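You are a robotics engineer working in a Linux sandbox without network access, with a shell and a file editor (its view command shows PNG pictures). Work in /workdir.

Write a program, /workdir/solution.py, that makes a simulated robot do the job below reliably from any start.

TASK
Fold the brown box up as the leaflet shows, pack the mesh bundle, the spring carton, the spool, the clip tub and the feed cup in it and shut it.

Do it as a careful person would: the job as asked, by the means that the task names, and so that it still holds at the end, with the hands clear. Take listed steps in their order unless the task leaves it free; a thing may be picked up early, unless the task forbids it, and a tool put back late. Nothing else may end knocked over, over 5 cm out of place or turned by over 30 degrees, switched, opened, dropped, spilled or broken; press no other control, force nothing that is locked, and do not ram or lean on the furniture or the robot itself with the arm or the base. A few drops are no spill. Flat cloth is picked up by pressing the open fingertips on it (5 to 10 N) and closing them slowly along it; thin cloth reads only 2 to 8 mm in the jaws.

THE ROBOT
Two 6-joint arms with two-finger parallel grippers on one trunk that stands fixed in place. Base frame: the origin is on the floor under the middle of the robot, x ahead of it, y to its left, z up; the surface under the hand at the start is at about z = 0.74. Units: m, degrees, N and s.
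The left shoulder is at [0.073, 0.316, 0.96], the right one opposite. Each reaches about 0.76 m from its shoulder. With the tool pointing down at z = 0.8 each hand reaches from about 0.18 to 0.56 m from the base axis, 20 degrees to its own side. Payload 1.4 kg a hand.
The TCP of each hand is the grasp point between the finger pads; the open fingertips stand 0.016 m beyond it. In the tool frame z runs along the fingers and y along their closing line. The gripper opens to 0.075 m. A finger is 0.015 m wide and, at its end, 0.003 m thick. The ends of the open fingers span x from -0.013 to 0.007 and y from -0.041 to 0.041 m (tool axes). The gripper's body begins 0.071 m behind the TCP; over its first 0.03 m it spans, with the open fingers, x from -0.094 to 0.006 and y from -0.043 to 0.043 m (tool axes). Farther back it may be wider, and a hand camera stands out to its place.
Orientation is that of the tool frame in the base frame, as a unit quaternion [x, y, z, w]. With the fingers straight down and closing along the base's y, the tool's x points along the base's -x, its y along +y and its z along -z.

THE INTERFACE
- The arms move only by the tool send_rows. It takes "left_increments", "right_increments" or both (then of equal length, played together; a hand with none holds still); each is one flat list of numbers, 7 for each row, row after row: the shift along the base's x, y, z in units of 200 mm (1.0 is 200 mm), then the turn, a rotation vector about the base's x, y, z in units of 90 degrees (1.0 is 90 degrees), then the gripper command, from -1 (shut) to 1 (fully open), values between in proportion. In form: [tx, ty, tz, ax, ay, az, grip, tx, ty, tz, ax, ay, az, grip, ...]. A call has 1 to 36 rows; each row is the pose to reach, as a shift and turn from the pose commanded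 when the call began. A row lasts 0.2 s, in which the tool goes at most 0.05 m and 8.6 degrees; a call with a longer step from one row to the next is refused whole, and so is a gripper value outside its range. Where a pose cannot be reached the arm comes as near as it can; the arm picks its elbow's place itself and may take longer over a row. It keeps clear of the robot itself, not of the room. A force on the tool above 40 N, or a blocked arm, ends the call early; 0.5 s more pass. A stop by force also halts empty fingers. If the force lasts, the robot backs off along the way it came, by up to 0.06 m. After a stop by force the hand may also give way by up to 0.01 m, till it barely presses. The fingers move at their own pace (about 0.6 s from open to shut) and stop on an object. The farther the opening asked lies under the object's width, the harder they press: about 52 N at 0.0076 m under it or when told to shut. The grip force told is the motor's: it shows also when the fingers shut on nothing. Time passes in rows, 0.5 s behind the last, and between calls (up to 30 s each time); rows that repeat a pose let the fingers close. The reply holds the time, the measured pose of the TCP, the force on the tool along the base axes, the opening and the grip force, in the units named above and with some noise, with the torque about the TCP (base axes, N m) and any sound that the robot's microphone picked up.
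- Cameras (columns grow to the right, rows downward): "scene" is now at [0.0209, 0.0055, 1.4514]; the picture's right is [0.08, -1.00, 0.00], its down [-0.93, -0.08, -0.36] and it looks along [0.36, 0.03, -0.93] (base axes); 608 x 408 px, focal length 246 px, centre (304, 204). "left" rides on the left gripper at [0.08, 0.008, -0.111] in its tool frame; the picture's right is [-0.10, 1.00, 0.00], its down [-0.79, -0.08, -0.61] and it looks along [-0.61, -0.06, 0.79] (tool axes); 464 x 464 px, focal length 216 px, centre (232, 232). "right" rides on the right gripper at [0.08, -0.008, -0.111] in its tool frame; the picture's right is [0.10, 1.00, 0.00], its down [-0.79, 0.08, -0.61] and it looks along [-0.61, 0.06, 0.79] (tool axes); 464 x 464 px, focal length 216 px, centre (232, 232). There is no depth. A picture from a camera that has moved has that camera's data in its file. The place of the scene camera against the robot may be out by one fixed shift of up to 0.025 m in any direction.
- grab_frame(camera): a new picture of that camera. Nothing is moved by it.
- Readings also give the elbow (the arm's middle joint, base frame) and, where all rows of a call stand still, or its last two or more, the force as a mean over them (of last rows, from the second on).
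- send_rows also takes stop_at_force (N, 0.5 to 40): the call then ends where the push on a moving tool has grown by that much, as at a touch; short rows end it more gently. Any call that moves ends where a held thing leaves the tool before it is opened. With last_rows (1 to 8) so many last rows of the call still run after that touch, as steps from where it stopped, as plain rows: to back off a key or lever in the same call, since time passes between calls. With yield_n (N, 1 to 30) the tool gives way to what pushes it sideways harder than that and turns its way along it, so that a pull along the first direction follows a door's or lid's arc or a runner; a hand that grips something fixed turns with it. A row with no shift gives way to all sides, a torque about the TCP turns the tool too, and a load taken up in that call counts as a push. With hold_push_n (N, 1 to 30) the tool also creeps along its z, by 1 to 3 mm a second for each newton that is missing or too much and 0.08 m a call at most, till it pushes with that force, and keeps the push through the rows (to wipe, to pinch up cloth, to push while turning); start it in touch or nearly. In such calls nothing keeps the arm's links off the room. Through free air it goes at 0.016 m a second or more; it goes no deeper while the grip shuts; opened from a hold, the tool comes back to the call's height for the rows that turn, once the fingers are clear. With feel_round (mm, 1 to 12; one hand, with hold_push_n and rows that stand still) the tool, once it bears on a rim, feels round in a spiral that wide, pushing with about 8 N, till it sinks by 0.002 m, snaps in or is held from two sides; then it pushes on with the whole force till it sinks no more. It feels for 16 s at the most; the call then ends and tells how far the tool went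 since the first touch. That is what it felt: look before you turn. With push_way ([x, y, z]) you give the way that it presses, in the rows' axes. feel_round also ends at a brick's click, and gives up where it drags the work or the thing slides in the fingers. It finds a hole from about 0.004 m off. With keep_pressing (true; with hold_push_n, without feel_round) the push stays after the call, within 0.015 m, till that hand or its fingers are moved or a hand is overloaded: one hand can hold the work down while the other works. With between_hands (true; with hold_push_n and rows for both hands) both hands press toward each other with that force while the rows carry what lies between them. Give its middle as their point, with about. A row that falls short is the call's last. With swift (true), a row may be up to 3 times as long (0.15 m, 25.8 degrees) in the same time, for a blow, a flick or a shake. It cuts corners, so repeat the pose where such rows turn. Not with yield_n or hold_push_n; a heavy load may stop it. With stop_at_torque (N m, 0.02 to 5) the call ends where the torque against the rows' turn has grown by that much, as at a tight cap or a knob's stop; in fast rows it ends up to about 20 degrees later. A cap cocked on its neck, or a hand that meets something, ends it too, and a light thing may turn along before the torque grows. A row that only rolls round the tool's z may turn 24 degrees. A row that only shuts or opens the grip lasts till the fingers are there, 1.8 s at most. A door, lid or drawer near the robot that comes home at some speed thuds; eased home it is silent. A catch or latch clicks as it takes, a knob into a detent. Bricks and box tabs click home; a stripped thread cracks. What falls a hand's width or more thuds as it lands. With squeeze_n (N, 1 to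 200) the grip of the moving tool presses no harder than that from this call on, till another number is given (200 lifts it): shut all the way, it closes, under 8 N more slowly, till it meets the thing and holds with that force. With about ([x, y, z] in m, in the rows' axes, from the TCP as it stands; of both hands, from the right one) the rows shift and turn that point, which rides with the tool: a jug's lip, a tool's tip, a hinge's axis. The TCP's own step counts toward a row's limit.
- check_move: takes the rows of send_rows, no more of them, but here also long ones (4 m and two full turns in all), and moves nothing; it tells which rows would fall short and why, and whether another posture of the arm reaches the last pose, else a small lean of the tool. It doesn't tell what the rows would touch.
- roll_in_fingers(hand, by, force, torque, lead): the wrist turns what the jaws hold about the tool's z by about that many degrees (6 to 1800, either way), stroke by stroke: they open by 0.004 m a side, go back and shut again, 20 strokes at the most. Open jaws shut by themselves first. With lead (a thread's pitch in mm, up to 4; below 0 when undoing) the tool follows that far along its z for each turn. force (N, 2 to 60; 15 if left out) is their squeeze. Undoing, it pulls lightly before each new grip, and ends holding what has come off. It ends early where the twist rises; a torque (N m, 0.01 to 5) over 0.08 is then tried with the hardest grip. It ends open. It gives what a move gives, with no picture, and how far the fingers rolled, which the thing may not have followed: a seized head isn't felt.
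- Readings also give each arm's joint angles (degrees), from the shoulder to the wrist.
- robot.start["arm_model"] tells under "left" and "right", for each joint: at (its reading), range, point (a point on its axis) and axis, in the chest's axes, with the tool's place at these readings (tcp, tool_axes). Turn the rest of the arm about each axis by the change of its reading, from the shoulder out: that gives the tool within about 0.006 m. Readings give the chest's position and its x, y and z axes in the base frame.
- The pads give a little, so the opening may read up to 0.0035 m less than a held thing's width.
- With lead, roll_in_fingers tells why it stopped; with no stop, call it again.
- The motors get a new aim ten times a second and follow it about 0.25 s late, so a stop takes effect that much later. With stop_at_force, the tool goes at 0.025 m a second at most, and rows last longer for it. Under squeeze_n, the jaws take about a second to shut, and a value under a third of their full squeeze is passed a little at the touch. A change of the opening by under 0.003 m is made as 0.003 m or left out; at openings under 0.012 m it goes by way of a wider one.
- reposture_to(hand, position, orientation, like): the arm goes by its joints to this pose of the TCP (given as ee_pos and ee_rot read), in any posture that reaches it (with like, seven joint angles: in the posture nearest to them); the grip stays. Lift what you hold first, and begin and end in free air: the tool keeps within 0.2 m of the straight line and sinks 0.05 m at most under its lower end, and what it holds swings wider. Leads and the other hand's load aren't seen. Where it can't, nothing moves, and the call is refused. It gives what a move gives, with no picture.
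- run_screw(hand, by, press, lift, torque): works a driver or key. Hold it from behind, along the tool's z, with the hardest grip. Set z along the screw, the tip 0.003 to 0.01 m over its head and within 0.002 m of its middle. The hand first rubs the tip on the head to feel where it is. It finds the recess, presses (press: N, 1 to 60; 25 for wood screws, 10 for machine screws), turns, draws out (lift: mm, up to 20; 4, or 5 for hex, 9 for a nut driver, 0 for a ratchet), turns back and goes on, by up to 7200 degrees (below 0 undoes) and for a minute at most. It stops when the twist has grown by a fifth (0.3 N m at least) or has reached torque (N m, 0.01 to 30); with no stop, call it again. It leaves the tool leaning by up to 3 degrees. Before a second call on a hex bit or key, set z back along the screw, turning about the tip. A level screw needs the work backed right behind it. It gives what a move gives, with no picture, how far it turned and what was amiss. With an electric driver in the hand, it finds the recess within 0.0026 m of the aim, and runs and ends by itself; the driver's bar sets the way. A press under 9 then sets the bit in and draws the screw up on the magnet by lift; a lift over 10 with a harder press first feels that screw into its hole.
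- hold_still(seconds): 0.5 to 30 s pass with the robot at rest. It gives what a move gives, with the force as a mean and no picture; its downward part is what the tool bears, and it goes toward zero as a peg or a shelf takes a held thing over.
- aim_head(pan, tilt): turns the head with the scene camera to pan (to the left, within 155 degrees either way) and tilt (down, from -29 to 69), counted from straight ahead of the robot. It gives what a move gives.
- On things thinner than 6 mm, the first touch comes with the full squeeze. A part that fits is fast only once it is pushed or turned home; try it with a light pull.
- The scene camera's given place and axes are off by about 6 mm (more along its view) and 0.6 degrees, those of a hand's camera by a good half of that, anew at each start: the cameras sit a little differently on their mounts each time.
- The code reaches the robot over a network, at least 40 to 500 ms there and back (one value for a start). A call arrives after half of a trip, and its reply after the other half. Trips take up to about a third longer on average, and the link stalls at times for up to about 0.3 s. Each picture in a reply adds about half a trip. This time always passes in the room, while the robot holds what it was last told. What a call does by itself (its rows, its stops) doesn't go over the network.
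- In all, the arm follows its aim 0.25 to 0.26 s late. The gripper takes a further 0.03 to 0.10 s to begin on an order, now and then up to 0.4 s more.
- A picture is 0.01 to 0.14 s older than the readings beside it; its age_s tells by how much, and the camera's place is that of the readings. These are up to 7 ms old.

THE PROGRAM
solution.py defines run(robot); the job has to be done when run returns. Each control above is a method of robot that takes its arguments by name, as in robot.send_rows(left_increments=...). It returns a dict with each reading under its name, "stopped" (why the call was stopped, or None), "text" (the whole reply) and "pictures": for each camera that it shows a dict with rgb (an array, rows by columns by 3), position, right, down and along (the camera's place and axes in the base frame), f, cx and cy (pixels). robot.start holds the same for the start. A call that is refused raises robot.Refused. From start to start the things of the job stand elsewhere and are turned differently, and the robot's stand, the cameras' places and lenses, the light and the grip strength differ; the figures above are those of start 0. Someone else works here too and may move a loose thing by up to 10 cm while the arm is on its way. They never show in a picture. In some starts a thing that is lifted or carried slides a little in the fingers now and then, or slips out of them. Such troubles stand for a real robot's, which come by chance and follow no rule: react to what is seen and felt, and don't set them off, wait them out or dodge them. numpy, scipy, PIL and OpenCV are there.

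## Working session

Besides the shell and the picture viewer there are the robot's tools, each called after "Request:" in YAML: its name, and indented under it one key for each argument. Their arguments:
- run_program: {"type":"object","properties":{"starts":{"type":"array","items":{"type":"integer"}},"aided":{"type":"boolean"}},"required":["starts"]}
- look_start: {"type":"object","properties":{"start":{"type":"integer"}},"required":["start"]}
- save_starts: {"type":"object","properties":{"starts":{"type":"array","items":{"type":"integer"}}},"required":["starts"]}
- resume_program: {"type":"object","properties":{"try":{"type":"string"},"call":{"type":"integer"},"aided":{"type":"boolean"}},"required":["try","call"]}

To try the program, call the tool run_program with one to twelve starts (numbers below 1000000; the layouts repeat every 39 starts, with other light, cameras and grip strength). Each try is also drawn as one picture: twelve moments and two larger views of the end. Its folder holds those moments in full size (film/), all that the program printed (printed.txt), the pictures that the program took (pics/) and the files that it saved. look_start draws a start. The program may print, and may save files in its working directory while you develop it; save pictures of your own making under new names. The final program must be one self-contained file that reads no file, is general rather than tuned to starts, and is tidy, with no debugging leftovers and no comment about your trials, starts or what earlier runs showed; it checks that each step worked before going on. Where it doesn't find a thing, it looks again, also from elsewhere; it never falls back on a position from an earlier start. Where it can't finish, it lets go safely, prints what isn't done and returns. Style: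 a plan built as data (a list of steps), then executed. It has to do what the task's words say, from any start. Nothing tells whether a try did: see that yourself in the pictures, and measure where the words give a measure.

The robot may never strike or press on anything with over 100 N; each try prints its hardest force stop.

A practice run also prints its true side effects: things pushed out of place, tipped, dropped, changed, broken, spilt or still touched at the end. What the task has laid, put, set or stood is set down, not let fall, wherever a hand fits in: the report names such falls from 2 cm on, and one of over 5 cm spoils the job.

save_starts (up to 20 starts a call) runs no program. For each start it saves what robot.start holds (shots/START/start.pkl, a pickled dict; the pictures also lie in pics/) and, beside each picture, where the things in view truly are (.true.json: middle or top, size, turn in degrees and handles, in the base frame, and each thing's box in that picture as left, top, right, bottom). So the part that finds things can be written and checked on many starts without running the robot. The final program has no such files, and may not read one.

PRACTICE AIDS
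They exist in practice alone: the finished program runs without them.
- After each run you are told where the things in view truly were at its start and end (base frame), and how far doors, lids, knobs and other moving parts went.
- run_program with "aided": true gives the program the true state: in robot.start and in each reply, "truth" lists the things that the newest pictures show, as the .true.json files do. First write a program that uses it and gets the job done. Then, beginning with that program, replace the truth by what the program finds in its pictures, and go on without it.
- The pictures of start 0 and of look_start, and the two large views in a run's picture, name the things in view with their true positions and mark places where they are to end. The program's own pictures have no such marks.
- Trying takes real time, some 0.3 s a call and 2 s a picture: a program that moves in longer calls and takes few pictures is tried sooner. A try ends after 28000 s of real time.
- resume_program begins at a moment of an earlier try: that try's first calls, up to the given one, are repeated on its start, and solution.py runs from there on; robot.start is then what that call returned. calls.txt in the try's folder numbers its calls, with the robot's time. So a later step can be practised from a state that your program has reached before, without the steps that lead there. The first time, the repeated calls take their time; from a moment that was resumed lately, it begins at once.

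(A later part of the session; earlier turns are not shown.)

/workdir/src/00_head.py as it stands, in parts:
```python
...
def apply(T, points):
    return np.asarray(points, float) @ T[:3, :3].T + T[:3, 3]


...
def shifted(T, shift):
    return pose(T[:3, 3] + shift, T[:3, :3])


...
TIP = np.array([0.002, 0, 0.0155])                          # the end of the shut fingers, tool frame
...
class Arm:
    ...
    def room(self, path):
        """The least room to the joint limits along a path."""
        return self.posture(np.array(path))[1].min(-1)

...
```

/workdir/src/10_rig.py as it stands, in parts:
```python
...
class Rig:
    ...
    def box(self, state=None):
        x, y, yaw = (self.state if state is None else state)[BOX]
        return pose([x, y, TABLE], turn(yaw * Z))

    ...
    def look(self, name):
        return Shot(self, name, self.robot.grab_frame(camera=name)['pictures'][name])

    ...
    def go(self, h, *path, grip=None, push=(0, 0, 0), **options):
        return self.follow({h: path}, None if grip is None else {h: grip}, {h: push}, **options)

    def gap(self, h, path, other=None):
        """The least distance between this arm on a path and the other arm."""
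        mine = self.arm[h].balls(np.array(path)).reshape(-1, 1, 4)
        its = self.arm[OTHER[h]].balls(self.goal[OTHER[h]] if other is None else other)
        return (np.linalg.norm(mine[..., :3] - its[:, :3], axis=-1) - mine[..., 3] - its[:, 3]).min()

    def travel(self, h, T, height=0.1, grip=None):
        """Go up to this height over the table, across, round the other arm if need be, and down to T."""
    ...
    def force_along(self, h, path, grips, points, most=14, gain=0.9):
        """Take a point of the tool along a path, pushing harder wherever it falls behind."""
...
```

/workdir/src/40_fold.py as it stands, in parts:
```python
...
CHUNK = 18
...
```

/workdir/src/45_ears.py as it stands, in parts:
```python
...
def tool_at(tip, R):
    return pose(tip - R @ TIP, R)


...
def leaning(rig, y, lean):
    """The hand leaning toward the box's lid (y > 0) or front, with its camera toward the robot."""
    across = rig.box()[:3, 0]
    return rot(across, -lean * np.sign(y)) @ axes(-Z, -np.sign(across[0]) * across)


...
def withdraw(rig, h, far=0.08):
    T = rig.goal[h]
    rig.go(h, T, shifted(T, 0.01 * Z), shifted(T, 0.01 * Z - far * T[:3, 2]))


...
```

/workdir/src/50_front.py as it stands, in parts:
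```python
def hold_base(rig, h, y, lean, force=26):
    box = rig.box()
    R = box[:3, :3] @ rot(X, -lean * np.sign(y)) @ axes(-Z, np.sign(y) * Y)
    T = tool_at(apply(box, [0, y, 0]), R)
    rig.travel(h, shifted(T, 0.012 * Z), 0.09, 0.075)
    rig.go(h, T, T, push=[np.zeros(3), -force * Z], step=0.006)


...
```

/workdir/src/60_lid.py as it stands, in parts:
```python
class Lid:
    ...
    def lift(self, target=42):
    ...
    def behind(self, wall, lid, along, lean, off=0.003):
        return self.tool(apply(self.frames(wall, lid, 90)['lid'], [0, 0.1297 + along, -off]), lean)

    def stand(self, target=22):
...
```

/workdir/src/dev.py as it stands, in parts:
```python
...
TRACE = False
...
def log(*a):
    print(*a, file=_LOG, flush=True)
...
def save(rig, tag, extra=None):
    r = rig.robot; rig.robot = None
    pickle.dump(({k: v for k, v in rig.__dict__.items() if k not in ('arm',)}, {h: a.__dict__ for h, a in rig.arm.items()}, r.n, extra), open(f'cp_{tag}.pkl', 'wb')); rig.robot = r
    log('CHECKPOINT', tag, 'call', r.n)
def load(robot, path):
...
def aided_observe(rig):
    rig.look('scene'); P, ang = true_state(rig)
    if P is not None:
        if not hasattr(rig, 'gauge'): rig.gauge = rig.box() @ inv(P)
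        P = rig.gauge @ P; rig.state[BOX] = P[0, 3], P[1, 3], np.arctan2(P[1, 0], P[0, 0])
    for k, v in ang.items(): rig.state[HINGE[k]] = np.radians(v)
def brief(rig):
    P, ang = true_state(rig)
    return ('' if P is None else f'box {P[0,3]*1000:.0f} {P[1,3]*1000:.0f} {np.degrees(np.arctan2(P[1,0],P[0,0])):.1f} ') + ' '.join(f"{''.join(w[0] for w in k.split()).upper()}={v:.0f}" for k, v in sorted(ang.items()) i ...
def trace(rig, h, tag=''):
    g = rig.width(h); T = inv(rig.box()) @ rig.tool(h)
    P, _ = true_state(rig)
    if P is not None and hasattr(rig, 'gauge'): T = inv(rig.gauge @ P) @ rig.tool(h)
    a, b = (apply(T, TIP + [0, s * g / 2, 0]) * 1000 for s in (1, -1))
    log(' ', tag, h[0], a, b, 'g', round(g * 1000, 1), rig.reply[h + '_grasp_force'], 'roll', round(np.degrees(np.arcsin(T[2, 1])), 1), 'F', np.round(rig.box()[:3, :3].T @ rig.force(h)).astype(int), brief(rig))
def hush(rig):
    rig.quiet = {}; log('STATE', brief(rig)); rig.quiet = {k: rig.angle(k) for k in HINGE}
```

```bash
cd /workdir && cat src/40_fold.py src/45_ears.py src/50_front.py src/60_lid.py
```

```text
# ---------------------------------------------------------------- folding

PRESS = 25          # newtons on the finger that holds the blank down
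GRIP = 4700         # newtons a metre of asked opening
NAIL = 0.0025       # thickness of a fingertip
STEEP = 61          # degrees between panel and closing line from which the panel's edge slides on a finger


def polar(degrees):
    return np.array([np.cos(np.radians(degrees)), np.sin(np.radians(degrees))])


def bearing(v):
    return np.degrees(np.arctan2(v[1], v[0]))


def outer_face(fold, radius):
    """A point on the underside of a folded panel, outward and upward from the top of its crease."""
    return radius * polar(fold) + CARD / 2 * (polar(fold - 90) - [0, 1])


class Straddle:
    """One hand astride a crease that lies on the table: its inner finger holds the blank down
    while its outer finger works the panel."""

    def __init__(self, rig, name, length, along=0.0):
        self.along = along
        self.rig, self.panel, self.length, self.drift, self.down = rig, PANELS[name], length, 0.0, False
        choices = []
        for self.hand in HANDS:
            for self.way in (1, -1):
                self.aim_at(0.02)
                room = rig.arm[self.hand].room([self.pose(lean, 0.045) for lean in (0, 20, 40)])
                choices.append((room, self.hand, self.way))
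        self.room, self.hand, self.way = max(choices)

    def aim_at(self, inside):
        """Choose the inner fingertip's place, so far inside the crease."""
        box = self.rig.box()
        self.out, self.axis = box[:3, :3] @ self.panel.out, box[:3, :3] @ self.panel.axis
        self.anchor = apply(box, self.panel.crease) - (inside + self.drift) * self.out + self.along * self.way * self.axis
        self.upright = axes(-Z, self.way * self.axis) @ rot(Y, -4)

    def pose(self, lean, opening, height=0.0):
        """The hand leaning inward, with its inner fingertip over the anchor."""
        R = rot(self.axis, lean) @ self.upright
        return pose(self.anchor + height * Z + self.reach(lean, opening / 2) - R @ TIP, R)

    def reach(self, lean, distance):
        return distance * rot(self.axis, lean) @ self.out

    def press(self, lean, opening, force, moment=0.0):
        return np.r_[-force * Z, np.cross(self.reach(lean, opening / 2), force * Z) + moment * self.axis]

    def land(self, inside, opening, within):
        """Set one fingertip on the blank and one on the table. Tells the lean that this takes."""
        rig, h, lean = self.rig, self.hand, -np.degrees(CARD / opening)
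        for _ in range(3):
            if self.down:
                rig.go(h, shifted(rig.goal[h], 0.01 * Z))
            self.aim_at(inside)
            rig.travel(h, self.pose(lean, opening, 0.008), 0.008 if self.down else 0.085, opening)
            rig.settle(h)
            rig.go(h, *[self.pose(lean, opening)] * 2, push=[np.zeros(3), -18 * Z], step=0.004)
            tip, self.down = apply(rig.tool(h), TIP) - self.reach(lean, opening / 2), True
            miss = (tip - self.anchor) @ self.out - self.drift
            self.anchor, self.upright = tip, rot(self.axis, -lean) @ rig.tool(h)[:3, :3]
            self.drift += 0.8 * miss
            if abs(miss) < within:
                break
        rig.go(h, self.pose(lean, opening), push=self.press(lean, opening, PRESS), rest=0)
        return lean

    def find_edge(self, lean, span, beyond, squeeze):
        """Close the jaws on the panel's edge."""
        rig, h = self.rig, self.hand
        rig.go(h, self.pose(lean, span), push=self.press(lean, span, PRESS + 3), grip=span - beyond, squeeze_n=squeeze, rest=5, loose=True)
        trace(rig, h, 'close')
        return rig.width(h)

    def play(self, steps, force=PRESS, quiet=False):
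        """Go through (lean, opening, squeeze, moment) steps with the inner finger pressed down."""
        for k in range(0, len(steps), CHUNK):
            part = steps[k:k + CHUNK]
            stopped = self.rig.go(self.hand, *[self.pose(*s[:2]) for s in part], grip=[s[1] - s[2] for s in part],
                                  push=[self.press(s[0], s[1], s[4] if len(s) > 4 else force + (2 - 0.13 * s[0]) * (force > 20), s[3]) for s in part], step=0.02, rest=2,
                                  loose=True, squeeze_n=200)
            if not quiet: trace(self.rig, self.hand, np.round(np.multiply(part[-1][:4], [1, 1000, 1000, 100])))
            if stopped:
                return stopped

    def let_go(self, lean, opening):
        """Open the jaws and stand the hand up, with the blank still held."""
        widths = np.linspace(self.rig.width(self.hand), opening, 4)[1:]
        self.play([(lean, w, 0, 0) for w in widths] + [(lean / 2, opening, 0, 0), (0, opening, 0, 0)], 15, quiet=True)

    def leave(self):
        rig, h = self.rig, self.hand
        rig.go(h, rig.goal[h], shifted(rig.goal[h], 0.01 * Z), shifted(rig.goal[h], 0.075 * Z))
        self.down = False

    def stroke(self, angle, target, exactly=None):
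        """Lean the hand and close its jaws in step, so that the panel's edge rides on one spot of the
        outer finger. If the panel gets steep enough that way, push it on over to the target."""
        rig, h, length = self.rig, self.hand, self.length
        edge = outer_face(angle, length)
        inside = min(0.067 - edge[0], length + 0.006, 0.0075 + 0.0015 * max(0, angle - 4))
        inside = inside if exactly is None else 0.007
        wide = min(0.075, inside + edge[0] + 0.01)
        first = self.land(inside, wide, 0.003 + 0.0001 * angle) - 0.6 * (angle < 4)
        if exactly is not None:
            self.anchor, inside = self.anchor + (inside - exactly) * self.out, exactly
            span = inside + edge[0]
            rig.go(h, self.pose(first, span), push=self.press(first, span, 7), rest=0)
            rig.go(h, self.pose(first, span), push=self.press(first, span, 7), grip=span - 0.001, rest=4, loose=True)
            trace(rig, h, 'slid')
            self.anchor = apply(rig.tool(h), TIP) - self.reach(first, rig.width(h) / 2)
            rig.go(h, self.pose(first, span), push=self.press(first, span, 20), rest=0)
        most = max([28] + [lean for lean in (32, 36, 40) if rig.arm[h].room([self.pose(lean, length)]) > 8])
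        span = self.find_edge(first, inside + edge[0] - 0.001, 0.013 if angle < 25 else 0.009, 23 if angle < 25 else 12)
        if rig.reply[h + '_grasp_force'] < 7 and angle > 30:
            edge = outer_face(np.degrees(np.arccos((span - inside) / length)), length)
        heel = np.array([span - edge[0] + NAIL, 0])
        steps, asked = [], span - rig.reply[h + '_grasp_force'] / GRIP
        for lean in np.r_[first, np.arange(0, most + 1, 1.6)]:
            rise = edge[1] + heel[0] * (polar(lean)[1] - polar(first)[1]) + CARD / 2 * polar(lean)[0]
            fold = lean + np.degrees(np.arcsin(min(1, rise / length)) + CARD / 2 / length)
            opening = (outer_face(fold, length) + heel) @ polar(lean) - NAIL
            while opening - asked < np.interp(fold - lean, [8, 15, 45], [0.0028, 0.0023, 0.001]) - 0.00004 * lean:
                asked -= 0.0031
            steps.append((lean, opening, opening - asked, 0.15 * (lean > first)))
            if fold - lean > STEEP:
                break
        log('   plan', round(heel[0] * 1000), lean, round(fold), round(opening * 1000, 1), round(asked * 1000, 1))
        if fold - lean > STEEP:
            radius = 0.62 * length
            slope = [fold, max(125, fold + 1)], [lean, min(most, bearing(outer_face(125, radius) + heel))]
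            for fold in np.linspace(fold, target, 16)[1:]:
                tip = outer_face(fold, radius) + heel
                lean = np.interp(fold, *slope) if fold < 125 else min(most, bearing(tip))
                if fold - lean < 90:
                    opening = (outer_face(fold, length) + heel) @ polar(lean)
                else:
                    opening = tip @ polar(fold - 90) / (polar(lean) @ polar(fold - 90))
                steps.append((lean, opening - NAIL, 0.0, 0.12))
        self.play(steps)
        self.let_go(max(lean, 20), 0.075 if fold > 100 else wide)
        return fold

    def press_over(self, angle, target):
        """Close the jaws over a standing panel and bear down on it with the outer finger."""
        length, radius = self.length, 0.77 * self.length
        inside = min(0.068 - outer_face(angle, length)[0], 0.054)
        self.land(inside, 0.075, 0.004)
        heel = np.array([(apply(self.rig.box(), self.panel.crease) - self.anchor) @ self.out + NAIL, 0])
        steps, most = [], bearing(outer_face(125, radius) + heel)
        for fold in np.r_[np.arange(angle + 6, min(target, 125), 7), np.arange(125, target + 1, 4)]:
            tip = outer_face(fold, radius) + heel
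            lean = np.interp(fold, [angle, 115], [0, most]) if fold < 125 else bearing(tip)
            if fold - lean < 90:
                opening = (outer_face(fold, length) + heel) @ polar(lean)
            else:
                opening = tip @ polar(fold - 90) / (polar(lean) @ polar(fold - 90))
            steps.append((lean, opening - NAIL, np.interp(fold, [125, 145], [0.001, 0.002]), np.interp(fold, [115, 128, 145], [0.1, 0, -0.35]),
                          np.interp(fold, [120, 140], [20, 27])))
        self.play(steps)
        self.let_go(min(25, lean), 0.075)


CHUNK = 18


def fold_panel(rig, name, target, length=None, also=None, along=0.0):
    grip, last, idle = Straddle(rig, name, length or PANELS[name].length, along), -9, 0
    log(name, grip.hand, grip.way, grip.room)
    for _ in range(8):
        angle = rig.angle(name) + (0.86 * rig.angle(also) if also else 0)
        idle += angle < last + 2
        if idle > 1: break
        last = angle
        if grip.stroke(angle, target) > target - 1:
            break
        rig.look(grip.hand); aided_observe(rig); log('  rest', brief(rig))
    grip.leave()


def hand_for(rig, y):
    """The hand on the side of the box's lid (y > 0) or of its front."""
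    return 'left' if y * rig.box()[1, 1] > 0 else 'right'


def tool_at(tip, R):
    return pose(tip - R @ TIP, R)


def easiest(rig, h, choices):
    """Of several paths, the first that leaves room to the joint limits and the other arm, or else the roomiest."""
    rooms = [min(10, rig.arm[h].room(path), 500 * rig.gap(h, path)) for path in choices]
    if max(rooms) < 10: log('    rooms', np.array(rooms))
    return choices[int(np.argmax(rooms))]


def hold_down(rig, h, y, force=24):
    """Press the blank on the table with both fingertips."""
    box = rig.box()
    spot = apply(box, [0, y, 0])
    T, = easiest(rig, h, [[tool_at(spot, axes(-Z, box[:3, :3] @ [*polar(a), 0]))] for a in np.sign(y) * np.array([90, 60, 120, 30, 150, 0, 180])])
    rig.travel(h, shifted(T, 0.012 * Z), 0.09, 0.075)
    rig.go(h, T, T, push=[np.zeros(3), -force * Z], step=0.006)


def lift_off(rig, h):
    rig.go(h, rig.goal[h], shifted(rig.goal[h], 0.01 * Z), shifted(rig.goal[h], 0.09 * Z))


def leaning(rig, y, lean):
    """The hand leaning toward the box's lid (y > 0) or front, with its camera toward the robot."""
    across = rig.box()[:3, 0]
    return rot(across, -lean * np.sign(y)) @ axes(-Z, -np.sign(across[0]) * across)


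def pin(rig, y, lean=35, force=20):
    """Hold the blank down with the shut fingers."""
    h, T = hand_for(rig, y), tool_at(apply(rig.box(), [0, y, 0]), leaning(rig, y, lean))
    rig.travel(h, shifted(T, 0.012 * Z), 0.09, 0.0)
    rig.go(h, T, T, push=[np.zeros(3), -force * Z], step=0.006)


def withdraw(rig, h, far=0.08):
    T = rig.goal[h]
    rig.go(h, T, shifted(T, 0.01 * Z), shifted(T, 0.01 * Z - far * T[:3, 2]))


def fold_ear(rig, h, name, target, height=0.008):
    """Sweep an ear inward with the shut fingers."""
    panel, box = PANELS[name], rig.box()
    sense = -np.sign(panel.crease[0] * panel.out[1])
    hinge, out = apply(box, [np.sign(panel.crease[0]) * 0.0925, panel.crease[1], height]), box[:3, :3] @ panel.out
    rays = [rot(Z, -sense * fold) @ out for fold in np.linspace(rig.angle(name) - 24, target - 7, 12)]
    away = np.cross(hinge - rig.arm[h].points[0], Z)
    path = easiest(rig, h, [[tool_at(hinge + 0.036 * ray, rot(away, lean) @ rot(ray, -12 * sense * (lean == 0)) @ rot(Z, a) @ axes(-Z, -out)) for ray in rays]
                            for lean in (0, 12, 22) for a in (0, 25, -25, 50, -50, 75, -75)])
    rig.travel(h, path[0], 0.085, 0.0)
    rig.force_along(h, path[1:] + path[-1:], 0.0, TIP, most=5)
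    trace(rig, h, 'swept')
    rig.go(h, *path[-2:-7:-2], shifted(path[-6], 0.06 * Z))


def drag(rig, h, y, place):
    """Slide the box to a place (x, y, yaw) under two fingertips."""
    hold_down(rig, h, y, 11)
    start, grip = rig.state[BOX].copy(), inv(rig.box()) @ rig.tool(h)
    move = np.r_[place[:2] - start[:2], (place[2] - start[2] + np.pi) % (2 * np.pi) - np.pi]
    path = []
    for share in np.linspace(0, 1, 9)[1:]:
        rig.state[BOX] = start + share * move
        path.append(rig.box() @ grip)
    rig.go(h, *path, push=-11 * Z, step=0.01, rest=2)
    for _ in range(2):
        rig.go(h, nudged(rig.goal[h], twist_to(rig.tool(h), path[-1]) * [1, 1, 0, 0, 0, 1]), push=-11 * Z, step=0.004, rest=2)
    moved = rig.tool(h) @ inv(grip)
    rig.state[BOX] = moved[0, 3], moved[1, 3], np.arctan2(moved[1, 0], moved[0, 0])
    rig.go(h, rig.tool(h), push=-11 * Z, rest=0, step=0.006)
    lift_off(rig, h)


def hold_base(rig, h, y, lean, force=26):
    box = rig.box()
    R = box[:3, :3] @ rot(X, -lean * np.sign(y)) @ axes(-Z, np.sign(y) * Y)
    T = tool_at(apply(box, [0, y, 0]), R)
    rig.travel(h, shifted(T, 0.012 * Z), 0.09, 0.075)
    rig.go(h, T, T, push=[np.zeros(3), -force * Z], step=0.006)


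def wrench_at(T, point, force):
    return np.r_[force, np.cross(point - apply(T, TIP), force)]


class Front:
    def __init__(self, rig):
        self.rig, self.hand, self.box = rig, hand_for(rig, -1), rig.box()
        self.out, self.axis = -self.box[:3, 1], -self.box[:3, 0]
        self.upright = axes(-Z, -np.sign(self.axis[0]) * self.axis)

    def frames(self, *angles):
        state = self.rig.state.copy()
        state[[HINGE[n] for n in ('front wall', 'wall top', 'inner wall')]] = np.radians(angles)
        return panel_frames(state)

    def tool(self, tip, lean, aside=0.0):
        R = rot(self.axis, lean)
        return tool_at(tip + aside * R @ self.out, R @ self.upright)

    def play(self, steps):
        rig, h = self.rig, self.hand
        for k, (T, opening, push) in enumerate(steps):
            stopped = rig.go(h, T, grip=opening, push=push, step=0.01, rest=1, loose=True)
            if TRACE or k == len(steps) - 1: trace(rig, h, f'{k} miss {np.round(self.box[:3,:3].T @ twist_to(rig.tool(h), T)[:3] * 1000)} want {opening*1000:.0f}')
            if stopped: return stopped

    def lift(self, target=46, most=16):
        rig, h, top, inner = self.rig, self.hand, self.rig.angle('wall top'), self.rig.angle('inner wall')
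        steps = []
        for wall in np.linspace(0, target, 6):
            lean = np.interp(wall, [0, target], [top + inner - 90, min(most, top + inner - 90 + target)])
            frames = self.frames(wall, top, lean + 90 - wall - top)
            T = self.tool(apply(frames['inner wall'], [0, -0.156, CARD / 2]), lean)
            steps.append((T, 0.0, wrench_at(T, apply(frames['inner wall'], PANELS['inner wall'].crease), 4.5 * frames['front wall'][:3, 2] * (wall > 0))))
        T = steps[0][0]
        rig.travel(h, shifted(T, -0.04 * T[:3, 2]), 0.1, 0.03)
        rig.go(h, T, step=0.012); rig.settle(h); trace(rig, h, 'at')
        rig.go(h, T, grip=0.0, rest=4)
        self.play(steps)
        self.play([(steps[-3][0], 0.0, np.zeros(6)), (steps[-3][0], 0.045, np.zeros(6))])
        rig.go(h, shifted(rig.goal[h], 0.06 * Z))

    def roll(self):
        rig, h, first = self.rig, self.hand, self.rig.angle('front wall')
        line, steps, aside = self.upright.T @ self.out, [], 0.05 * self.upright[:, 0]
        for wall in np.r_[np.arange(first - 4, 86, 7), 89]:
            outer = apply(self.frames(wall, 0, 0)['front wall'], [0, np.interp(wall, [30, 80], [-0.1235, -0.117]), -0.002]) + aside
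            steps.append((self.tool(outer, np.interp(wall, [35, 80], [-48, -62]), -0.0375), 0.075))
        steps += [(self.tool(outer, -62, -w / 2), w) for w in (0.068, 0.061, 0.054, 0.047)]
        for top, inner in [(1.8 * max(0, i - 135), i) for i in np.arange(54, 178, 8)]:
            tip = apply(self.frames(89, top, inner - top)['inner wall'], [0, -0.165, -0.001]) + aside
            lean = min(-2, -np.degrees(np.arctan2((tip - outer)[2], (outer - tip) @ self.out)))
            opening = (outer - tip) @ self.out / np.cos(np.radians(lean))
            steps.append((self.tool(tip, lean, opening / 2), opening))
        path, grips = zip(*steps)
        rig.travel(h, shifted(path[0], 0.04 * self.out + 0.012 * Z), 0.12, 0.075)
        rig.go(h, path[0], step=0.01); trace(rig, h, 'start')
        rig.force_along(h, path[1:], grips[1:], [TIP + w / 2 * line for w in grips[1:]])
        for w in (0.009, 0.006, 0.003):
            rig.go(h, rig.goal[h], grip=w, rest=3, loose=True); trace(rig, h, 'shut')

    def crease(self, target=132):
        rig, h, top = self.rig, self.hand, self.rig.angle('wall top')
        aside = 0.027 * self.upright[:, 0]
        steps = []
        for fold in np.linspace(max(42, top + rig.angle('inner wall')), target, 9):
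            frames = self.frames(0, top, fold - top)
            T = self.tool(apply(frames['inner wall'], [0, -0.156, CARD / 2]) + aside, fold - 90)
            push = wrench_at(T, apply(frames['inner wall'], PANELS['inner wall'].crease) + aside, -18 * Z)
            steps.append((T, 0.0, push + np.r_[0, 0, 0, 0.17 * self.axis * (fold > 43)]))
        T = steps[0][0]
        rig.travel(h, shifted(T, -0.04 * T[:3, 2]), 0.1, 0.028)
        rig.go(h, T, step=0.012); rig.settle(h); trace(rig, h, 'at')
        rig.go(h, T, grip=0.0, rest=4)
        self.play(steps)
        self.play([(steps[5][0], 0.0, np.zeros(6)), (steps[4][0], 0.03, np.zeros(6))])
        rig.go(h, shifted(rig.goal[h], 0.06 * Z))


class Lid:
    def __init__(self, rig):
        self.rig, self.hand, self.box = rig, hand_for(rig, 1), rig.box()
        self.out, self.axis = self.box[:3, 1], self.box[:3, 0]
        self.upright = axes(-Z, -np.sign(self.axis[0]) * self.axis)

    def frames(self, *angles):
        state = self.rig.state.copy()
        state[[HINGE[n] for n in ('back wall', 'lid', 'lid flap')]] = np.radians(angles)
        return panel_frames(state)

    def tool(self, tip, lean):
        return tool_at(tip, rot(self.axis, lean) @ self.upright)

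    def lift(self, target=42):
        rig, h = self.rig, self.hand
        path = [self.tool(apply(self.frames(wall, 0, 90)['lid flap'], [0, 0.305, CARD / 2]), wall) for wall in np.linspace(0, target, 8)]
        log('room', rig.arm[h].room(path), rig.gap(h, path))
        rig.travel(h, shifted(path[0], 0.04 * Z), 0.1, 0.03)
        rig.go(h, path[0], step=0.012); rig.settle(h)
        rig.go(h, path[0], grip=0.0, rest=4)
        rig.go(h, *path[1:], step=0.015, rest=2); trace(rig, h, 'up')
        rig.go(h, *path[-2:-5:-1], step=0.015, rest=0)
        rig.go(h, path[3], grip=0.03, rest=3)
        rig.go(h, shifted(path[3], -0.05 * path[3][:3, 2]))

    def behind(self, wall, lid, along, lean, off=0.003):
        return self.tool(apply(self.frames(wall, lid, 90)['lid'], [0, 0.1297 + along, -off]), lean)

    def stand(self, target=22):
        rig, h, first = self.rig, self.hand, self.rig.angle('back wall')
        path = [self.behind(wall, lid, 0.138, np.interp(wall + lid, [40, 90], [-62, -45])) for wall, lid in
                [(w, 0) for w in np.linspace(first - 6, 90, 10)] + [(90, target / 2), (90, target)]]
        log('room', rig.arm[h].room(path), rig.gap(h, path))
        rig.travel(h, shifted(path[0], 0.05 * self.out), 0.14, 0.0)
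        rig.go(h, *path, step=0.02, rest=2); trace(rig, h, 'stood')
        rig.go(h, *path[-2:2:-1], shifted(path[3], 0.05 * self.out), step=0.02)
```

```bash
cd /workdir && cat e.py; echo ------; sed -n '/^def run/,$p' runs/078_start25/solution.py; cat l.sh m.py mk.sh; cat src/20_see.py; ls start0/pics; ls shots/25 shots/25/pics
```

```text
def run(robot):
    global TRACE, CHUNK
    rig = load(robot,'079*/cp_backears.pkl'); aided_observe(rig); hush(rig); CHUNK = 18
    h, o = 'left', 'right'
    for _ in range(2):
        drag(rig, o, 0.2, np.array([0.35, 0.10, np.pi])); aided_observe(rig); log(brief(rig))
    pin(rig, 0.22)
    fold_ear(rig, h, 'left back ear', 165, 0.026); aided_observe(rig); log(brief(rig))
    rig.travel(h, pose([0.27, 0.3, 0.88], DOWN)); withdraw(rig, o); aided_observe(rig)
    save(rig, 'ears')
    fold_panel(rig, 'left lid wing', 150); aided_observe(rig); log(brief(rig))
    save(rig, 'wing')
    for n in ('left lid wing', 'right lid wing'):
        s = Straddle(rig, n, 0.035); s.press_over(rig.angle(n), 165); s.leave(); aided_observe(rig); log(brief(rig))
    save(rig, 'wings')
------
def run(robot):
    global TRACE
    rig = load(robot,'072*/cp_lifted.pkl'); aided_observe(rig); hush(rig)
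    f = Front(rig); h = f.hand; o = OTHER[h]
    f.roll(); aided_observe(rig); TRACE = True
    save(rig, 'over')
    def at(z, w, pitch=0):
        T = f.tool(apply(f.box, [0, -0.0885, z]) + 0.05 * f.upright[:, 0], 0, -w / 2)
        return about(apply(T, TIP), T[:3, 1], pitch) @ T
    rig.go(h, at(0.033, 0.01), grip=0.008, rest=1)
    for w, z, p in ((0.013, 0.028, 3), (0.016, 0.02, 6), (0.019, 0.012, 9), (0.019, 0.012, 12)):
        rig.go(h, at(z, w, p), grip=w, push=-5 * Z, step=0.005, rest=1, loose=True)
    trace(rig, h, 'down')
    for w in (0.012, 0.005, 0.0085):
        rig.go(h, at(0.012, max(w, 0.01), 12), grip=w, push=-4 * Z, step=0.005, rest=3, loose=True); trace(rig, h, 'shut')
    save(rig, 'clamp')
    for p, force in ((18, 4), (22, 4), (26, 4), (28, 10), (28, 16), (28, 22), (28, 28)):
        T = at(0.012, 0.01, p)
        rig.go(h, T, push=wrench_at(T, apply(T, [-0.094, 0, -0.071]), -force * Z), step=0.01, rest=2, loose=True)
        trace(rig, h, f'pitch {p} {force} {np.degrees(np.arccos(-rig.tool(h)[2,2])):.1f} {apply(inv(f.box) @ rig.tool(h), [-0.094, 0, -0.071]) * 1000}')
    rig.look(o)
    save(rig, 'pressed')
#!/bin/bash
cd /workdir; for d in $(ls -d runs/${1:-$(ls runs | tail -1 | cut -c1-3)}*); do echo "== $d"; cat $d/log.txt | sed -E 's/(\[[^]]*\]) \1 g 0.0 [0-9.]+/\1/; s/ +/ /g; s/\[ /[/g; s/; the commanded pose is now the measured one//; s/\| stopped.*//' | sed -E 's/roll //' | cut -c1-200; done; date +%H:%M
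#!/usr/bin/env python3
"""m.py RUN cols scale name... : montage of a run's pictures (hand pictures turned 180)"""
import sys,glob,cv2,numpy as np
run=sorted(glob.glob(f'/workdir/runs/{sys.argv[1]}*'))[-1]; cols=int(sys.argv[2]); sc=float(sys.argv[3])
fs=[]
for n in sys.argv[4:]:
    crop=None
    if '@' in n: n,c=n.split('@'); crop=[int(x) for x in c.split(',')]
    fs+=[(f,crop) for f in sorted(glob.glob(f'{run}/pics/{n}*.png')) or sorted(glob.glob(f'{run}/{n}*.png')) or sorted(glob.glob(f'{run}/{n}*.jpg'))]
ims=[]
for f,c in fs:
    im=cv2.imread(f)
    if im.shape[:2]==(464,464): im=im[::-1,::-1]
    if c: im=im[c[1]:c[3],c[0]:c[2]]
    im=cv2.resize(im,None,fx=sc,fy=sc,interpolation=cv2.INTER_CUBIC if sc>1 else cv2.INTER_AREA)
    cv2.putText(im,f.split('/')[-1][:-4],(3,14),0,0.5,(0,255,255),1); ims.append(im)
H=max(i.shape[0] for i in ims);W=max(i.shape[1] for i in ims)
o=np.zeros((H*(-(-len(ims)//cols)),W*min(cols,len(ims)),3),np.uint8)
for k,i in enumerate(ims): o[H*(k//cols):H*(k//cols)+i.shape[0],W*(k%cols):W*(k%cols)+i.shape[1]]=i
cv2.imwrite('/workdir/pics/m.png',o);print(o.shape)
#!/bin/bash
cd /workdir; cat src/[0-9]*.py src/dev.py $1 > solution.py; python3 -m py_compile solution.py


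# ---------------------------------------------------------------- seeing the blank

OUTLINE = MM * np.array([
    (0, -176.6), (33, -176.6), (35, -179.5), (65, -179.5), (67, -176.6), (86.2, -176.6), (88.9, -138.8),
    (94.7, -138.2), (122.8, -138.2), (133, -118.1), (132.9, -83.4), (134.7, -83.4), (134.7, 83.8), (132.8, 83.8),
    (132.8, 114.4), (122.7, 134.6), (95.2, 134.6), (87.1, 136), (98, 139.9), (107.8, 150), (114.9, 160.9),
    (122, 175), (122, 272.7), (87.2, 286.3), (81.6, 294.3), (70.5, 327.4), (0, 327.4)])


class Shot:
    """A picture and the readings that go with it."""

    def __init__(self, rig, name, picture):
        self.name, self.rgb = name, picture['rgb']
        self.f, self.centre = picture['f'], np.array([picture['cx'], picture['cy']]) - 0.5
        self.given = pose(picture['position'], axes(picture['along'], picture['right']))
        if name in HANDS:
            self.q, self.play, self.width = rig.q[name], rig.play[name], rig.width(name)
        soft = cv2.GaussianBlur(self.rgb.astype('f4'), (0, 0), 0.7) + 4
        self.warmth = (soft[..., 0] - soft[..., 2]) / (soft[..., 0] + soft[..., 2])
        self.light = soft.mean(2)

    def project(self, camera, points):
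        local = apply(inv(camera), points)
        return self.centre + self.f * local[..., :2] / np.maximum(local[..., 2:], 1e-3)

    def sample(self, image, pixels, outside=np.nan):
        return map_coordinates(image, [pixels[..., 1], pixels[..., 0]], order=1, cval=outside)


def outline_samples():
    points, normals = [], []
    for a, b in zip(OUTLINE[:-1], OUTLINE[1:]):
        length = np.linalg.norm(b - a)
        if length > 0.012:
            d = (b - a) / length
            for t in np.arange(0.003, length - 0.0029, 0.004):
                for s in (1, -1):
                    points.append([s * (a + t * d)[0], (a + t * d)[1], 0.003])
                    normals.append([s * d[1], -d[0], 0])
    return np.array(points), np.array(normals)


def match_blank(shot, camera, centre, yaws, reach):
    """The blank's pose within reach of centre that best covers the card-coloured ground."""
    cell = 0.004
    half = int((reach + 0.38) / cell)
    grid = np.stack(np.meshgrid(*[np.arange(-half, half + 1) * cell] * 2, indexing='ij'), -1)
    pixels = shot.project(camera, np.concatenate([grid + centre[:2], np.full(grid.shape[:2] + (1,), TABLE)], -1))
    warmth, light = shot.sample(shot.warmth, pixels), shot.sample(shot.light, pixels, 0)
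    card = (warmth > 0.13) & (warmth < 0.5)
    if card.sum() < 200:
        return None, 0
    ground = np.where(card, 1, np.where((warmth < 0.13) & (light > 0.45 * np.median(light[card])), -1, 0)).astype('f4')
    size, best = int(0.38 / cell), (0, None)
    shape = np.vstack([OUTLINE, OUTLINE[::-1] * [-1, 1]])
    for yaw in yaws:
        inside = np.zeros((2 * size + 1,) * 2, 'u1')
        corners = (shape @ turn(yaw * Z)[:2, :2].T / cell + size)[:, ::-1]
        cv2.fillPoly(inside, [np.round(corners * 16).astype('i4')], 1, shift=4)
        score = cv2.matchTemplate(ground, (2.0 * inside - cv2.dilate(inside, np.ones((17, 17)))).astype('f4'), cv2.TM_CCORR)
        if score.max() > best[0]:
            place = (np.array(np.unravel_index(score.argmax(), score.shape)) - half + size) * cell + centre[:2]
            best = score.max(), np.r_[place, yaw]
    return best[1], best[0] * cell ** 2


def fit_blank(shot, camera, radii=(16, 10, 6, 4, 3, 3)):
    """Refine a camera's pose in the box frame on the flat blank's edge."""
    top, normals = outline_samples()
    first, prior = camera, np.diag([0.015 ** -2] * 3 + [0.05 ** -2] * 3)
    for radius in radii:
        points = top.copy()
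        points[((camera[:3, 3] - top) * normals).sum(1) > 0, 2] = 0
        pixels = shot.project(camera, points)
        along = shot.project(camera, points + cross(normals, Z) * MM) - pixels
        across = np.c_[along[:, 1], -along[:, 0]] / np.linalg.norm(along, axis=1)[:, None]
        across *= np.sign(((shot.project(camera, points + normals * MM) - pixels) * across).sum(1))[:, None]
        steps = np.arange(-radius - 3, radius + 3.1, 0.5)
        line = pixels[:, None] + steps[None, :, None] * across[:, None]
        warmth, light = shot.sample(shot.warmth, line), shot.sample(shot.light, line, 0)
        edge = np.where((warmth[:, :-12] > 0.12) & (warmth[:, 12:] < 0.1) & (light[:, 12:] > 0.42 * light[:, :-12]),
                        warmth[:, 4:-8] - warmth[:, 8:-4], 0)
        k = np.clip((edge * (1 - 0.3 * abs(steps[6:-6]) / radius)).argmax(1), 1, edge.shape[1] - 2)
        a, peak, b = (edge[np.arange(len(k)), k + d] for d in (-1, 0, 1))
        target = (pixels * across).sum(1) + steps[6:-6][k] + 0.5 * np.clip(0.5 * (a - b) / (a - 2 * peak + b - 1e-9), -1, 1)

        def misses(T):
            return (shot.project(T, points) * across).sum(1) - target
        for _ in range(4):
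            miss = misses(camera)
            J = np.array([(misses(nudged(camera, 1e-5 * e)) - miss) / 1e-5 for e in np.eye(6)]).T
            weight = (peak > 0.06) / (1 + (miss / max(0.6, radius / 6)) ** 2) / max(1, radius / 4) ** 2
            info = J.T @ (J * weight[:, None]) + prior
            camera = nudged(camera, -np.linalg.solve(info, J.T @ (weight * miss) + prior @ twist_to(first, camera)))
    return camera, np.linalg.inv(info), int(((peak > 0.06) & (abs(miss) < 1)).sum())


def sight_blank(rig, name, coarse=False):
    """Take a picture of the flat blank and learn from it."""
    shot = rig.look(name)
    camera, box = rig.camera(shot), rig.state[BOX]
    if coarse:
        box, _ = match_blank(shot, camera, box, box[2] + np.radians(np.arange(-9, 10, 1.5)), 0.08)
        if box is None:
            return 0
    seen, cov, count = fit_blank(shot, inv(pose([*box[:2], TABLE], turn(box[2] * Z))) @ camera)
    if count >= 90:
        rig.update(lambda s: twist_to(seen, inv(rig.box(s)) @ rig.camera(shot, s)),
                   cov + np.diag([0.0005 ** 2] * 3 + [0.002 ** 2] * 3))
    return count
000_left.json
000_left.png
000_right.json
000_right.png
000_scene.json
000_scene.png
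shots/25:
pics
start.pkl

shots/25/pics:
000_left.json
000_left.png
000_left.true.json
000_right.json
000_right.png
000_right.true.json
000_scene.json
000_scene.png
000_scene.true.json
```

View /workdir/start0/pics/000_scene.png

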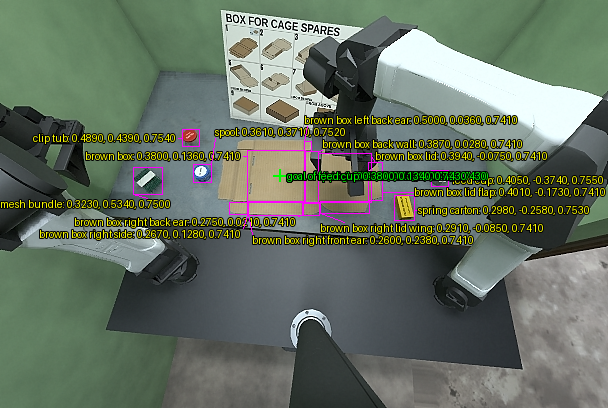

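```bash
cd /workdir && cat > e.py <<'EOF'
def run(robot):
    global TRACE, CHUNK
    rig = load(robot,'088*/cp_wings.pkl'); aided_observe(rig); hush(rig); CHUNK = 18
    h, o = 'right', 'left'
    hold_base(rig, o, -0.03, 25, 18); trace(rig, o, 'held')
    L = Lid(rig); L.lift(36); aided_observe(rig); log(brief(rig)); rig.look(o)
    save(rig, 'lidup')
    L.stand(10); aided_observe(rig); log(brief(rig)); rig.look(o)
    save(rig, 'stood')
EOF
./mk.sh e.py
```

```text
(no output)
```

Request:
resume_program:
  try: "088_start25"
  call: 545
  aided: true

```text
start 25: the program ran to its end; ended at 1001 s after 20 calls; force stops 1, the hardest at 40 N; side effects: spares is still touched; picture: runs/089_start25/film.png
truly, at the start (base frame, m): brown box middle [0.378, 0.141, 0.741], turned -178.0 degrees; mesh bundle middle [0.301, 0.398, 0.75], turned -98.0 degrees; brown box inside top [0.379, 0.139, 0.743], turned -178.0 degrees; spring carton middle [0.365, -0.343, 0.753], turned -99.0 degrees; spool middle [0.402, 0.428, 0.752], turned 62.0 degrees; clip tub middle [0.54, 0.387, 0.754], turned -44.0 degrees; feed cup middle [0.518, -0.258, 0.755], turned 28.0 degrees; brown box wall top middle [0.375, 0.274, 0.741], turned to -0.0 degrees (shut 90.0, open 0.0); brown box inner wall middle [0.374, 0.299, 0.741], turned to 0.0 degrees (shut 90.0, open 0.0); brown box front wall middle [0.376, 0.249, 0.741], turned to -0.0 degrees (shut 90.0, open 0.0); brown box right front ear middle [0.263, 0.248, 0.741], turned to -0.0 degrees (shut 90.0, open 0.0); brown box right side middle [0.265, 0.138, 0.741], turned to 0.0 degrees (shut 90.0, open 0.0); brown box left front ear middle [0.488, 0.254, 0.741], turned to -0.0 degrees (shut 90.0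, open 0.0); brown box left side middle [0.492, 0.144, 0.741], turned to 0.0 degrees (shut 90.0, open 0.0); brown box lid flap middle [0.387, -0.169, 0.741], turned to 0.0 degrees (shut 90.0, open 0.0); brown box back wall middle [0.381, 0.033, 0.741], turned to -0.0 degrees (shut 90.0, open 0.0)
truly, at the end (base frame, m): brown box middle [0.357, 0.114, 0.741], turned 176.0 degrees; mesh bundle middle [0.301, 0.398, 0.75], turned -98.0 degrees; spring carton middle [0.366, -0.337, 0.753], turned -101.0 degrees; spool middle [0.402, 0.428, 0.752], turned 62.0 degrees; feed cup middle [0.518, -0.258, 0.755], turned 28.0 degrees; brown box inner wall middle [0.362, 0.194, 0.765], turned to 99.5 degrees (shut 90.0, open 0.0); brown box front wall middle [0.362, 0.201, 0.763], turned to 89.4 degrees (shut 90.0, open 0.0); brown box wall top middle [0.362, 0.197, 0.785], turned to 79.4 degrees (shut 90.0, open 0.0); brown box lid flap middle [0.342, -0.13, 0.875], turned to 89.8 degrees (shut 90.0, open 0.0); brown box right side middle [0.265, 0.12, 0.763], turned to 88.5 degrees (shut 90.0, open 0.0); brown box left side middle [0.449, 0.108, 0.763], turned to 88.5 degrees (shut 90.0, open 0.0); brown box lid middle [0.345, -0.074, 0.813], turned to 2.2 degrees (shut 90.0, open 0.0); brown box left back ear middle [0.419, 0.027, 0.763], turned to 91.5 degrees (shut 90.0, open 0.0); brown box right back ear middle [0.284, 0.034, 0.763], turned to 87.3 degrees (shut 90.0, open 0.0); brown box back wall middle [0.35, 0.01, 0.753], turned to 33.8 degrees (shut 90.0, open 0.0); brown box right lid wing middle [0.258, -0.061, 0.828], turned to 86.8 degrees (shut 90.0, open 0.0)
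truly, parts that move: brown box wall top turns from 90 (shut) to 0 (open) degrees: -0 at the start, -0 to 79.7 on the way, 79.4 at the end; brown box inner wall turns from 90 (shut) to 0 (open) degrees: 0 at the start, 0 to 99.5 on the way, 99.5 at the end; brown box front wall turns from 90 (shut) to 0 (open) degrees: -0 at the start, -0 to 89.4 on the way, 89.4 at the end; brown box right front ear turns from 90 (shut) to 0 (open) degrees: -0 at the start, -0 to -0 on the way, -0 at the end; brown box right side turns from 90 (shut) to 0 (open) degrees: 0 at the start, 0 to 88.6 on the way, 88.5 at the end; brown box left front ear turns from 90 (shut) to 0 (open) degrees: -0 at the start, -0 to -0 on the way, -0 at the end; brown box left side turns from 90 (shut) to 0 (open) degrees: 0 at the start, 0 to 88.6 on the way, 88.5 at the end; brown box lid flap turns from 90 (shut) to 0 (open) degrees: 0 at the start, 0 to 90.6 on the way, 89.8 at the end
```

```bash
cd /workdir && ./l.sh; ls runs/089*/pics | tail
```

```text
== runs/089_start25
STATE box 356 114 176.2 FW=89 IW=99 LBE=92 LFE=90 LLW=84 LS=88 LF=89 RBE=87 RFE=90 RLW=87 RS=88 WT=79
 held l [-33.5 -33.2 2.7] [40.7 -33.8 3. ] g 74.2 0.1 -0.2 F [-1 -2 25] box 356 114 176.2 
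room -3.0777774889344016 0.11907940539925732
 up r [-3.3 245.2 124.3] [-3.3 247. 125.5] g 2.2 54.5 -35.0 F [7 10 0] box 357 114 176.4 L=16 LF=88
box 357 114 176.4 BW=2
CHECKPOINT lidup call 560
room 26.026152802059315 0.066188205049942
 stood r [0.6 69.7 179.3] 44.5 F [3 3 0] box 357 114 176.2 BW=87 L=13
box 357 114 176.2 BW=34 L=2
CHECKPOINT stood call 565
18:55
610_scene.json
610_scene.png
623_scene.json
623_scene.png
624_left.json
624_left.png
628_scene.json
628_scene.png
629_left.json
629_left.png
```

```bash
cd /workdir && ./m.py 089 2 1.6 '623_scene@150,80,480,290' '628_scene@150,80,480,290' '624_left@60,60,400,300' '629_left@60,60,400,300'
```

```text
(768, 1088, 3)
```

View /workdir/pics/m.png

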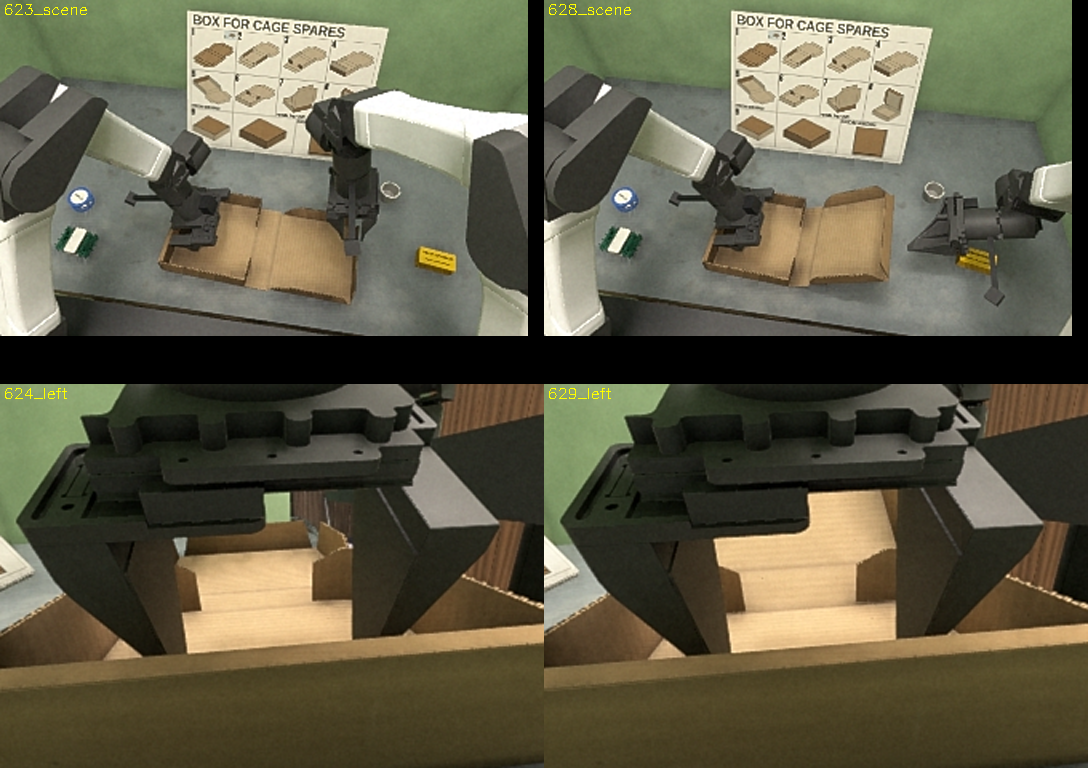

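```bash
cd /workdir && cat > e.py <<'EOF'
def run(robot):
    global TRACE, CHUNK
    rig = load(robot,'089*/cp_stood.pkl'); aided_observe(rig); hush(rig); CHUNK = 18
    h, o = 'right', 'left'
    withdraw(rig, o)
    L = Lid(rig); B = rig.box()
    stop = lambda y, z, lean=45: tool_at(apply(B, [0, y, z]), leaning(rig, -1, lean))
    rig.travel(o, stop(-0.11, 0.034), 0.1, 0.0); rig.go(o, stop(-0.0905, 0.034), step=0.006); trace(rig, o, 'stop')
    way = [(w, 0, np.interp(w, [40, 90], [0.138, 0.075]), np.interp(w, [40, 90], [-62, -48])) for w in np.linspace(28, 90, 10)]
    way += [(90, l, np.interp(l, [0, 25, 45, 76], [0.075, 0.06, 0.06, 0.1]), np.interp(l, [0, 76], [-48, -35])) for l in np.linspace(0, 76, 11)[1:]]
    path = [L.behind(*w) for w in way]
    log('room', rig.arm[h].room(path), rig.gap(h, path))
    rig.travel(h, shifted(path[0], 0.03 * L.out), 0.1, 0.0)
    for k in range(0, len(path), 4):
        rig.force_along(h, path[k:k + 4], 0.0, TIP, most=6); rig.look('scene'); trace(rig, h, np.round(way[k + 3][:2]))
    save(rig, 'ajar')
    rig.look(o)
    rig.go(o, stop(-0.105, 0.034), stop(-0.105, 0.062), stop(-0.085, 0.062), step=0.01); rig.look(o); trace(rig, o, 'flap')
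    rig.go(h, L.behind(90, 79, 0.1, -35), push=-4 * Z, step=0.005); rig.look('scene'); trace(rig, h, 'pre')
    rig.go(o, stop(-0.066, 0.06), step=0.004); rig.look(o); rig.look('scene'); trace(rig, o, 'pushed')
    save(rig, 'tucked')
    rig.go(h, L.behind(90, 83, 0.1, -35), push=-4 * Z, step=0.005); rig.look('scene'); trace(rig, h, 'in')
    rig.go(o, stop(-0.11, 0.07), step=0.01)
    for f in (4, 10, 18):
        rig.go(h, L.behind(90, 90, 0.1, -35), push=-f * Z, step=0.005); rig.look('scene'); trace(rig, h, f'down {f}')
    rig.look(o)
    save(rig, 'down')
    rig.go(h, rig.goal[h], shifted(rig.goal[h], 0.05 * Z), step=0.006); rig.look('scene'); rig.look(o); trace(rig, h, 'off')
EOF
./mk.sh e.py
```

```text
(no output)
```

Request:
resume_program:
  try: "089_start25"
  call: 565
  aided: true

```text
start 25: the program ran to its end; ended at 1051 s after 51 calls; force stops 0; side effects: spares front is still touched; spares back is still touched; spares lid is still touched; picture: runs/090_start25/film.png
truly, at the start (base frame, m): brown box middle [0.378, 0.141, 0.741], turned -178.0 degrees; mesh bundle middle [0.301, 0.398, 0.75], turned -98.0 degrees; brown box inside top [0.379, 0.139, 0.743], turned -178.0 degrees; spring carton middle [0.365, -0.343, 0.753], turned -99.0 degrees; spool middle [0.402, 0.428, 0.752], turned 62.0 degrees; clip tub middle [0.54, 0.387, 0.754], turned -44.0 degrees; feed cup middle [0.518, -0.258, 0.755], turned 28.0 degrees; brown box wall top middle [0.375, 0.274, 0.741], turned to -0.0 degrees (shut 90.0, open 0.0); brown box inner wall middle [0.374, 0.299, 0.741], turned to 0.0 degrees (shut 90.0, open 0.0); brown box front wall middle [0.376, 0.249, 0.741], turned to -0.0 degrees (shut 90.0, open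 0.0); brown box right front ear middle [0.263, 0.248, 0.741], turned to -0.0 degrees (shut 90.0, open 0.0); brown box right side middle [0.265, 0.138, 0.741], turned to 0.0 degrees (shut 90.0, open 0.0); brown box left front ear middle [0.488, 0.254, 0.741], turned to -0.0 degrees (shut 90.0, open 0.0); brown box left side middle [0.492, 0.144, 0.741], turned to 0.0 degrees (shut 90.0, open 0.0); brown box lid flap middle [0.387, -0.169, 0.741], turned to 0.0 degrees (shut 90.0, open 0.0); brown box back wall middle [0.381, 0.033, 0.741], turned to -0.0 degrees (shut 90.0, open 0.0)
truly, at the end (base frame, m): brown box middle [0.363, 0.176, 0.771], turned 168.0 degrees; mesh bundle middle [0.301, 0.398, 0.75], turned -98.0 degrees; brown box inside top [0.363, 0.174, 0.773], turned 168.0 degrees; spool middle [0.402, 0.428, 0.752], turned 62.0 degrees; clip tub middle [0.54, 0.387, 0.754], turned -44.0 degrees; brown box front wall middle [0.381, 0.26, 0.796], turned to 90.6 degrees (shut 90.0, open 0.0); brown box inner wall middle [0.38, 0.253, 0.797], turned to 99.6 degrees (shut 90.0, open 0.0); brown box wall top middle [0.38, 0.255, 0.818], turned to 79.3 degrees (shut 90.0, open 0.0); brown box back wall middle [0.345, 0.091, 0.79], turned to 91.4 degrees (shut 90.0, open 0.0); brown box lid middle [0.346, 0.106, 0.892], turned to 11.2 degrees (shut 90.0, open 0.0); brown box left back ear middle [0.415, 0.088, 0.792], turned to 110.5 degrees (shut 90.0, open 0.0); brown box right back ear middle [0.279, 0.117, 0.79], turned to 110.4 degrees (shut 90.0, open 0.0); brown box left lid wing middle [0.437, 0.103, 0.893], turned to 84.0 degrees (shut 90.0, open 0.0); brown box right lid wing middle [0.264, 0.141, 0.89], turned to 86.7 degrees (shut 90.0, open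 0.0); brown box left side middle [0.453, 0.156, 0.794], turned to 88.5 degrees (shut 90.0, open 0.0); brown box right side middle [0.273, 0.195, 0.792], turned to 88.5 degrees (shut 90.0, open 0.0)
truly, parts that move: brown box wall top turns from 90 (shut) to 0 (open) degrees: -0 at the start, -0 to 79.4 on the way, 79.3 at the end; brown box inner wall turns from 90 (shut) to 0 (open) degrees: 0 at the start, 0 to 99.6 on the way, 99.6 at the end; brown box front wall turns from 90 (shut) to 0 (open) degrees: -0 at the start, -0 to 90.6 on the way, 90.6 at the end; brown box right front ear turns from 90 (shut) to 0 (open) degrees: -0 at the start, -0 to 90.9 on the way, 90.9 at the end; brown box right side turns from 90 (shut) to 0 (open) degrees: 0 at the start, 0 to 88.5 on the way, 88.5 at the end; brown box left front ear turns from 90 (shut) to 0 (open) degrees: -0 at the start, -0 to -0 on the way, -0 at the end; brown box left side turns from 90 (shut) to 0 (open) degrees: 0 at the start, 0 to 88.5 on the way, 88.5 at the end; brown box lid flap turns from 90 (shut) to 0 (open) degrees: 0 at the start, 0 to 90.6 on the way, 89.8 at the end
```

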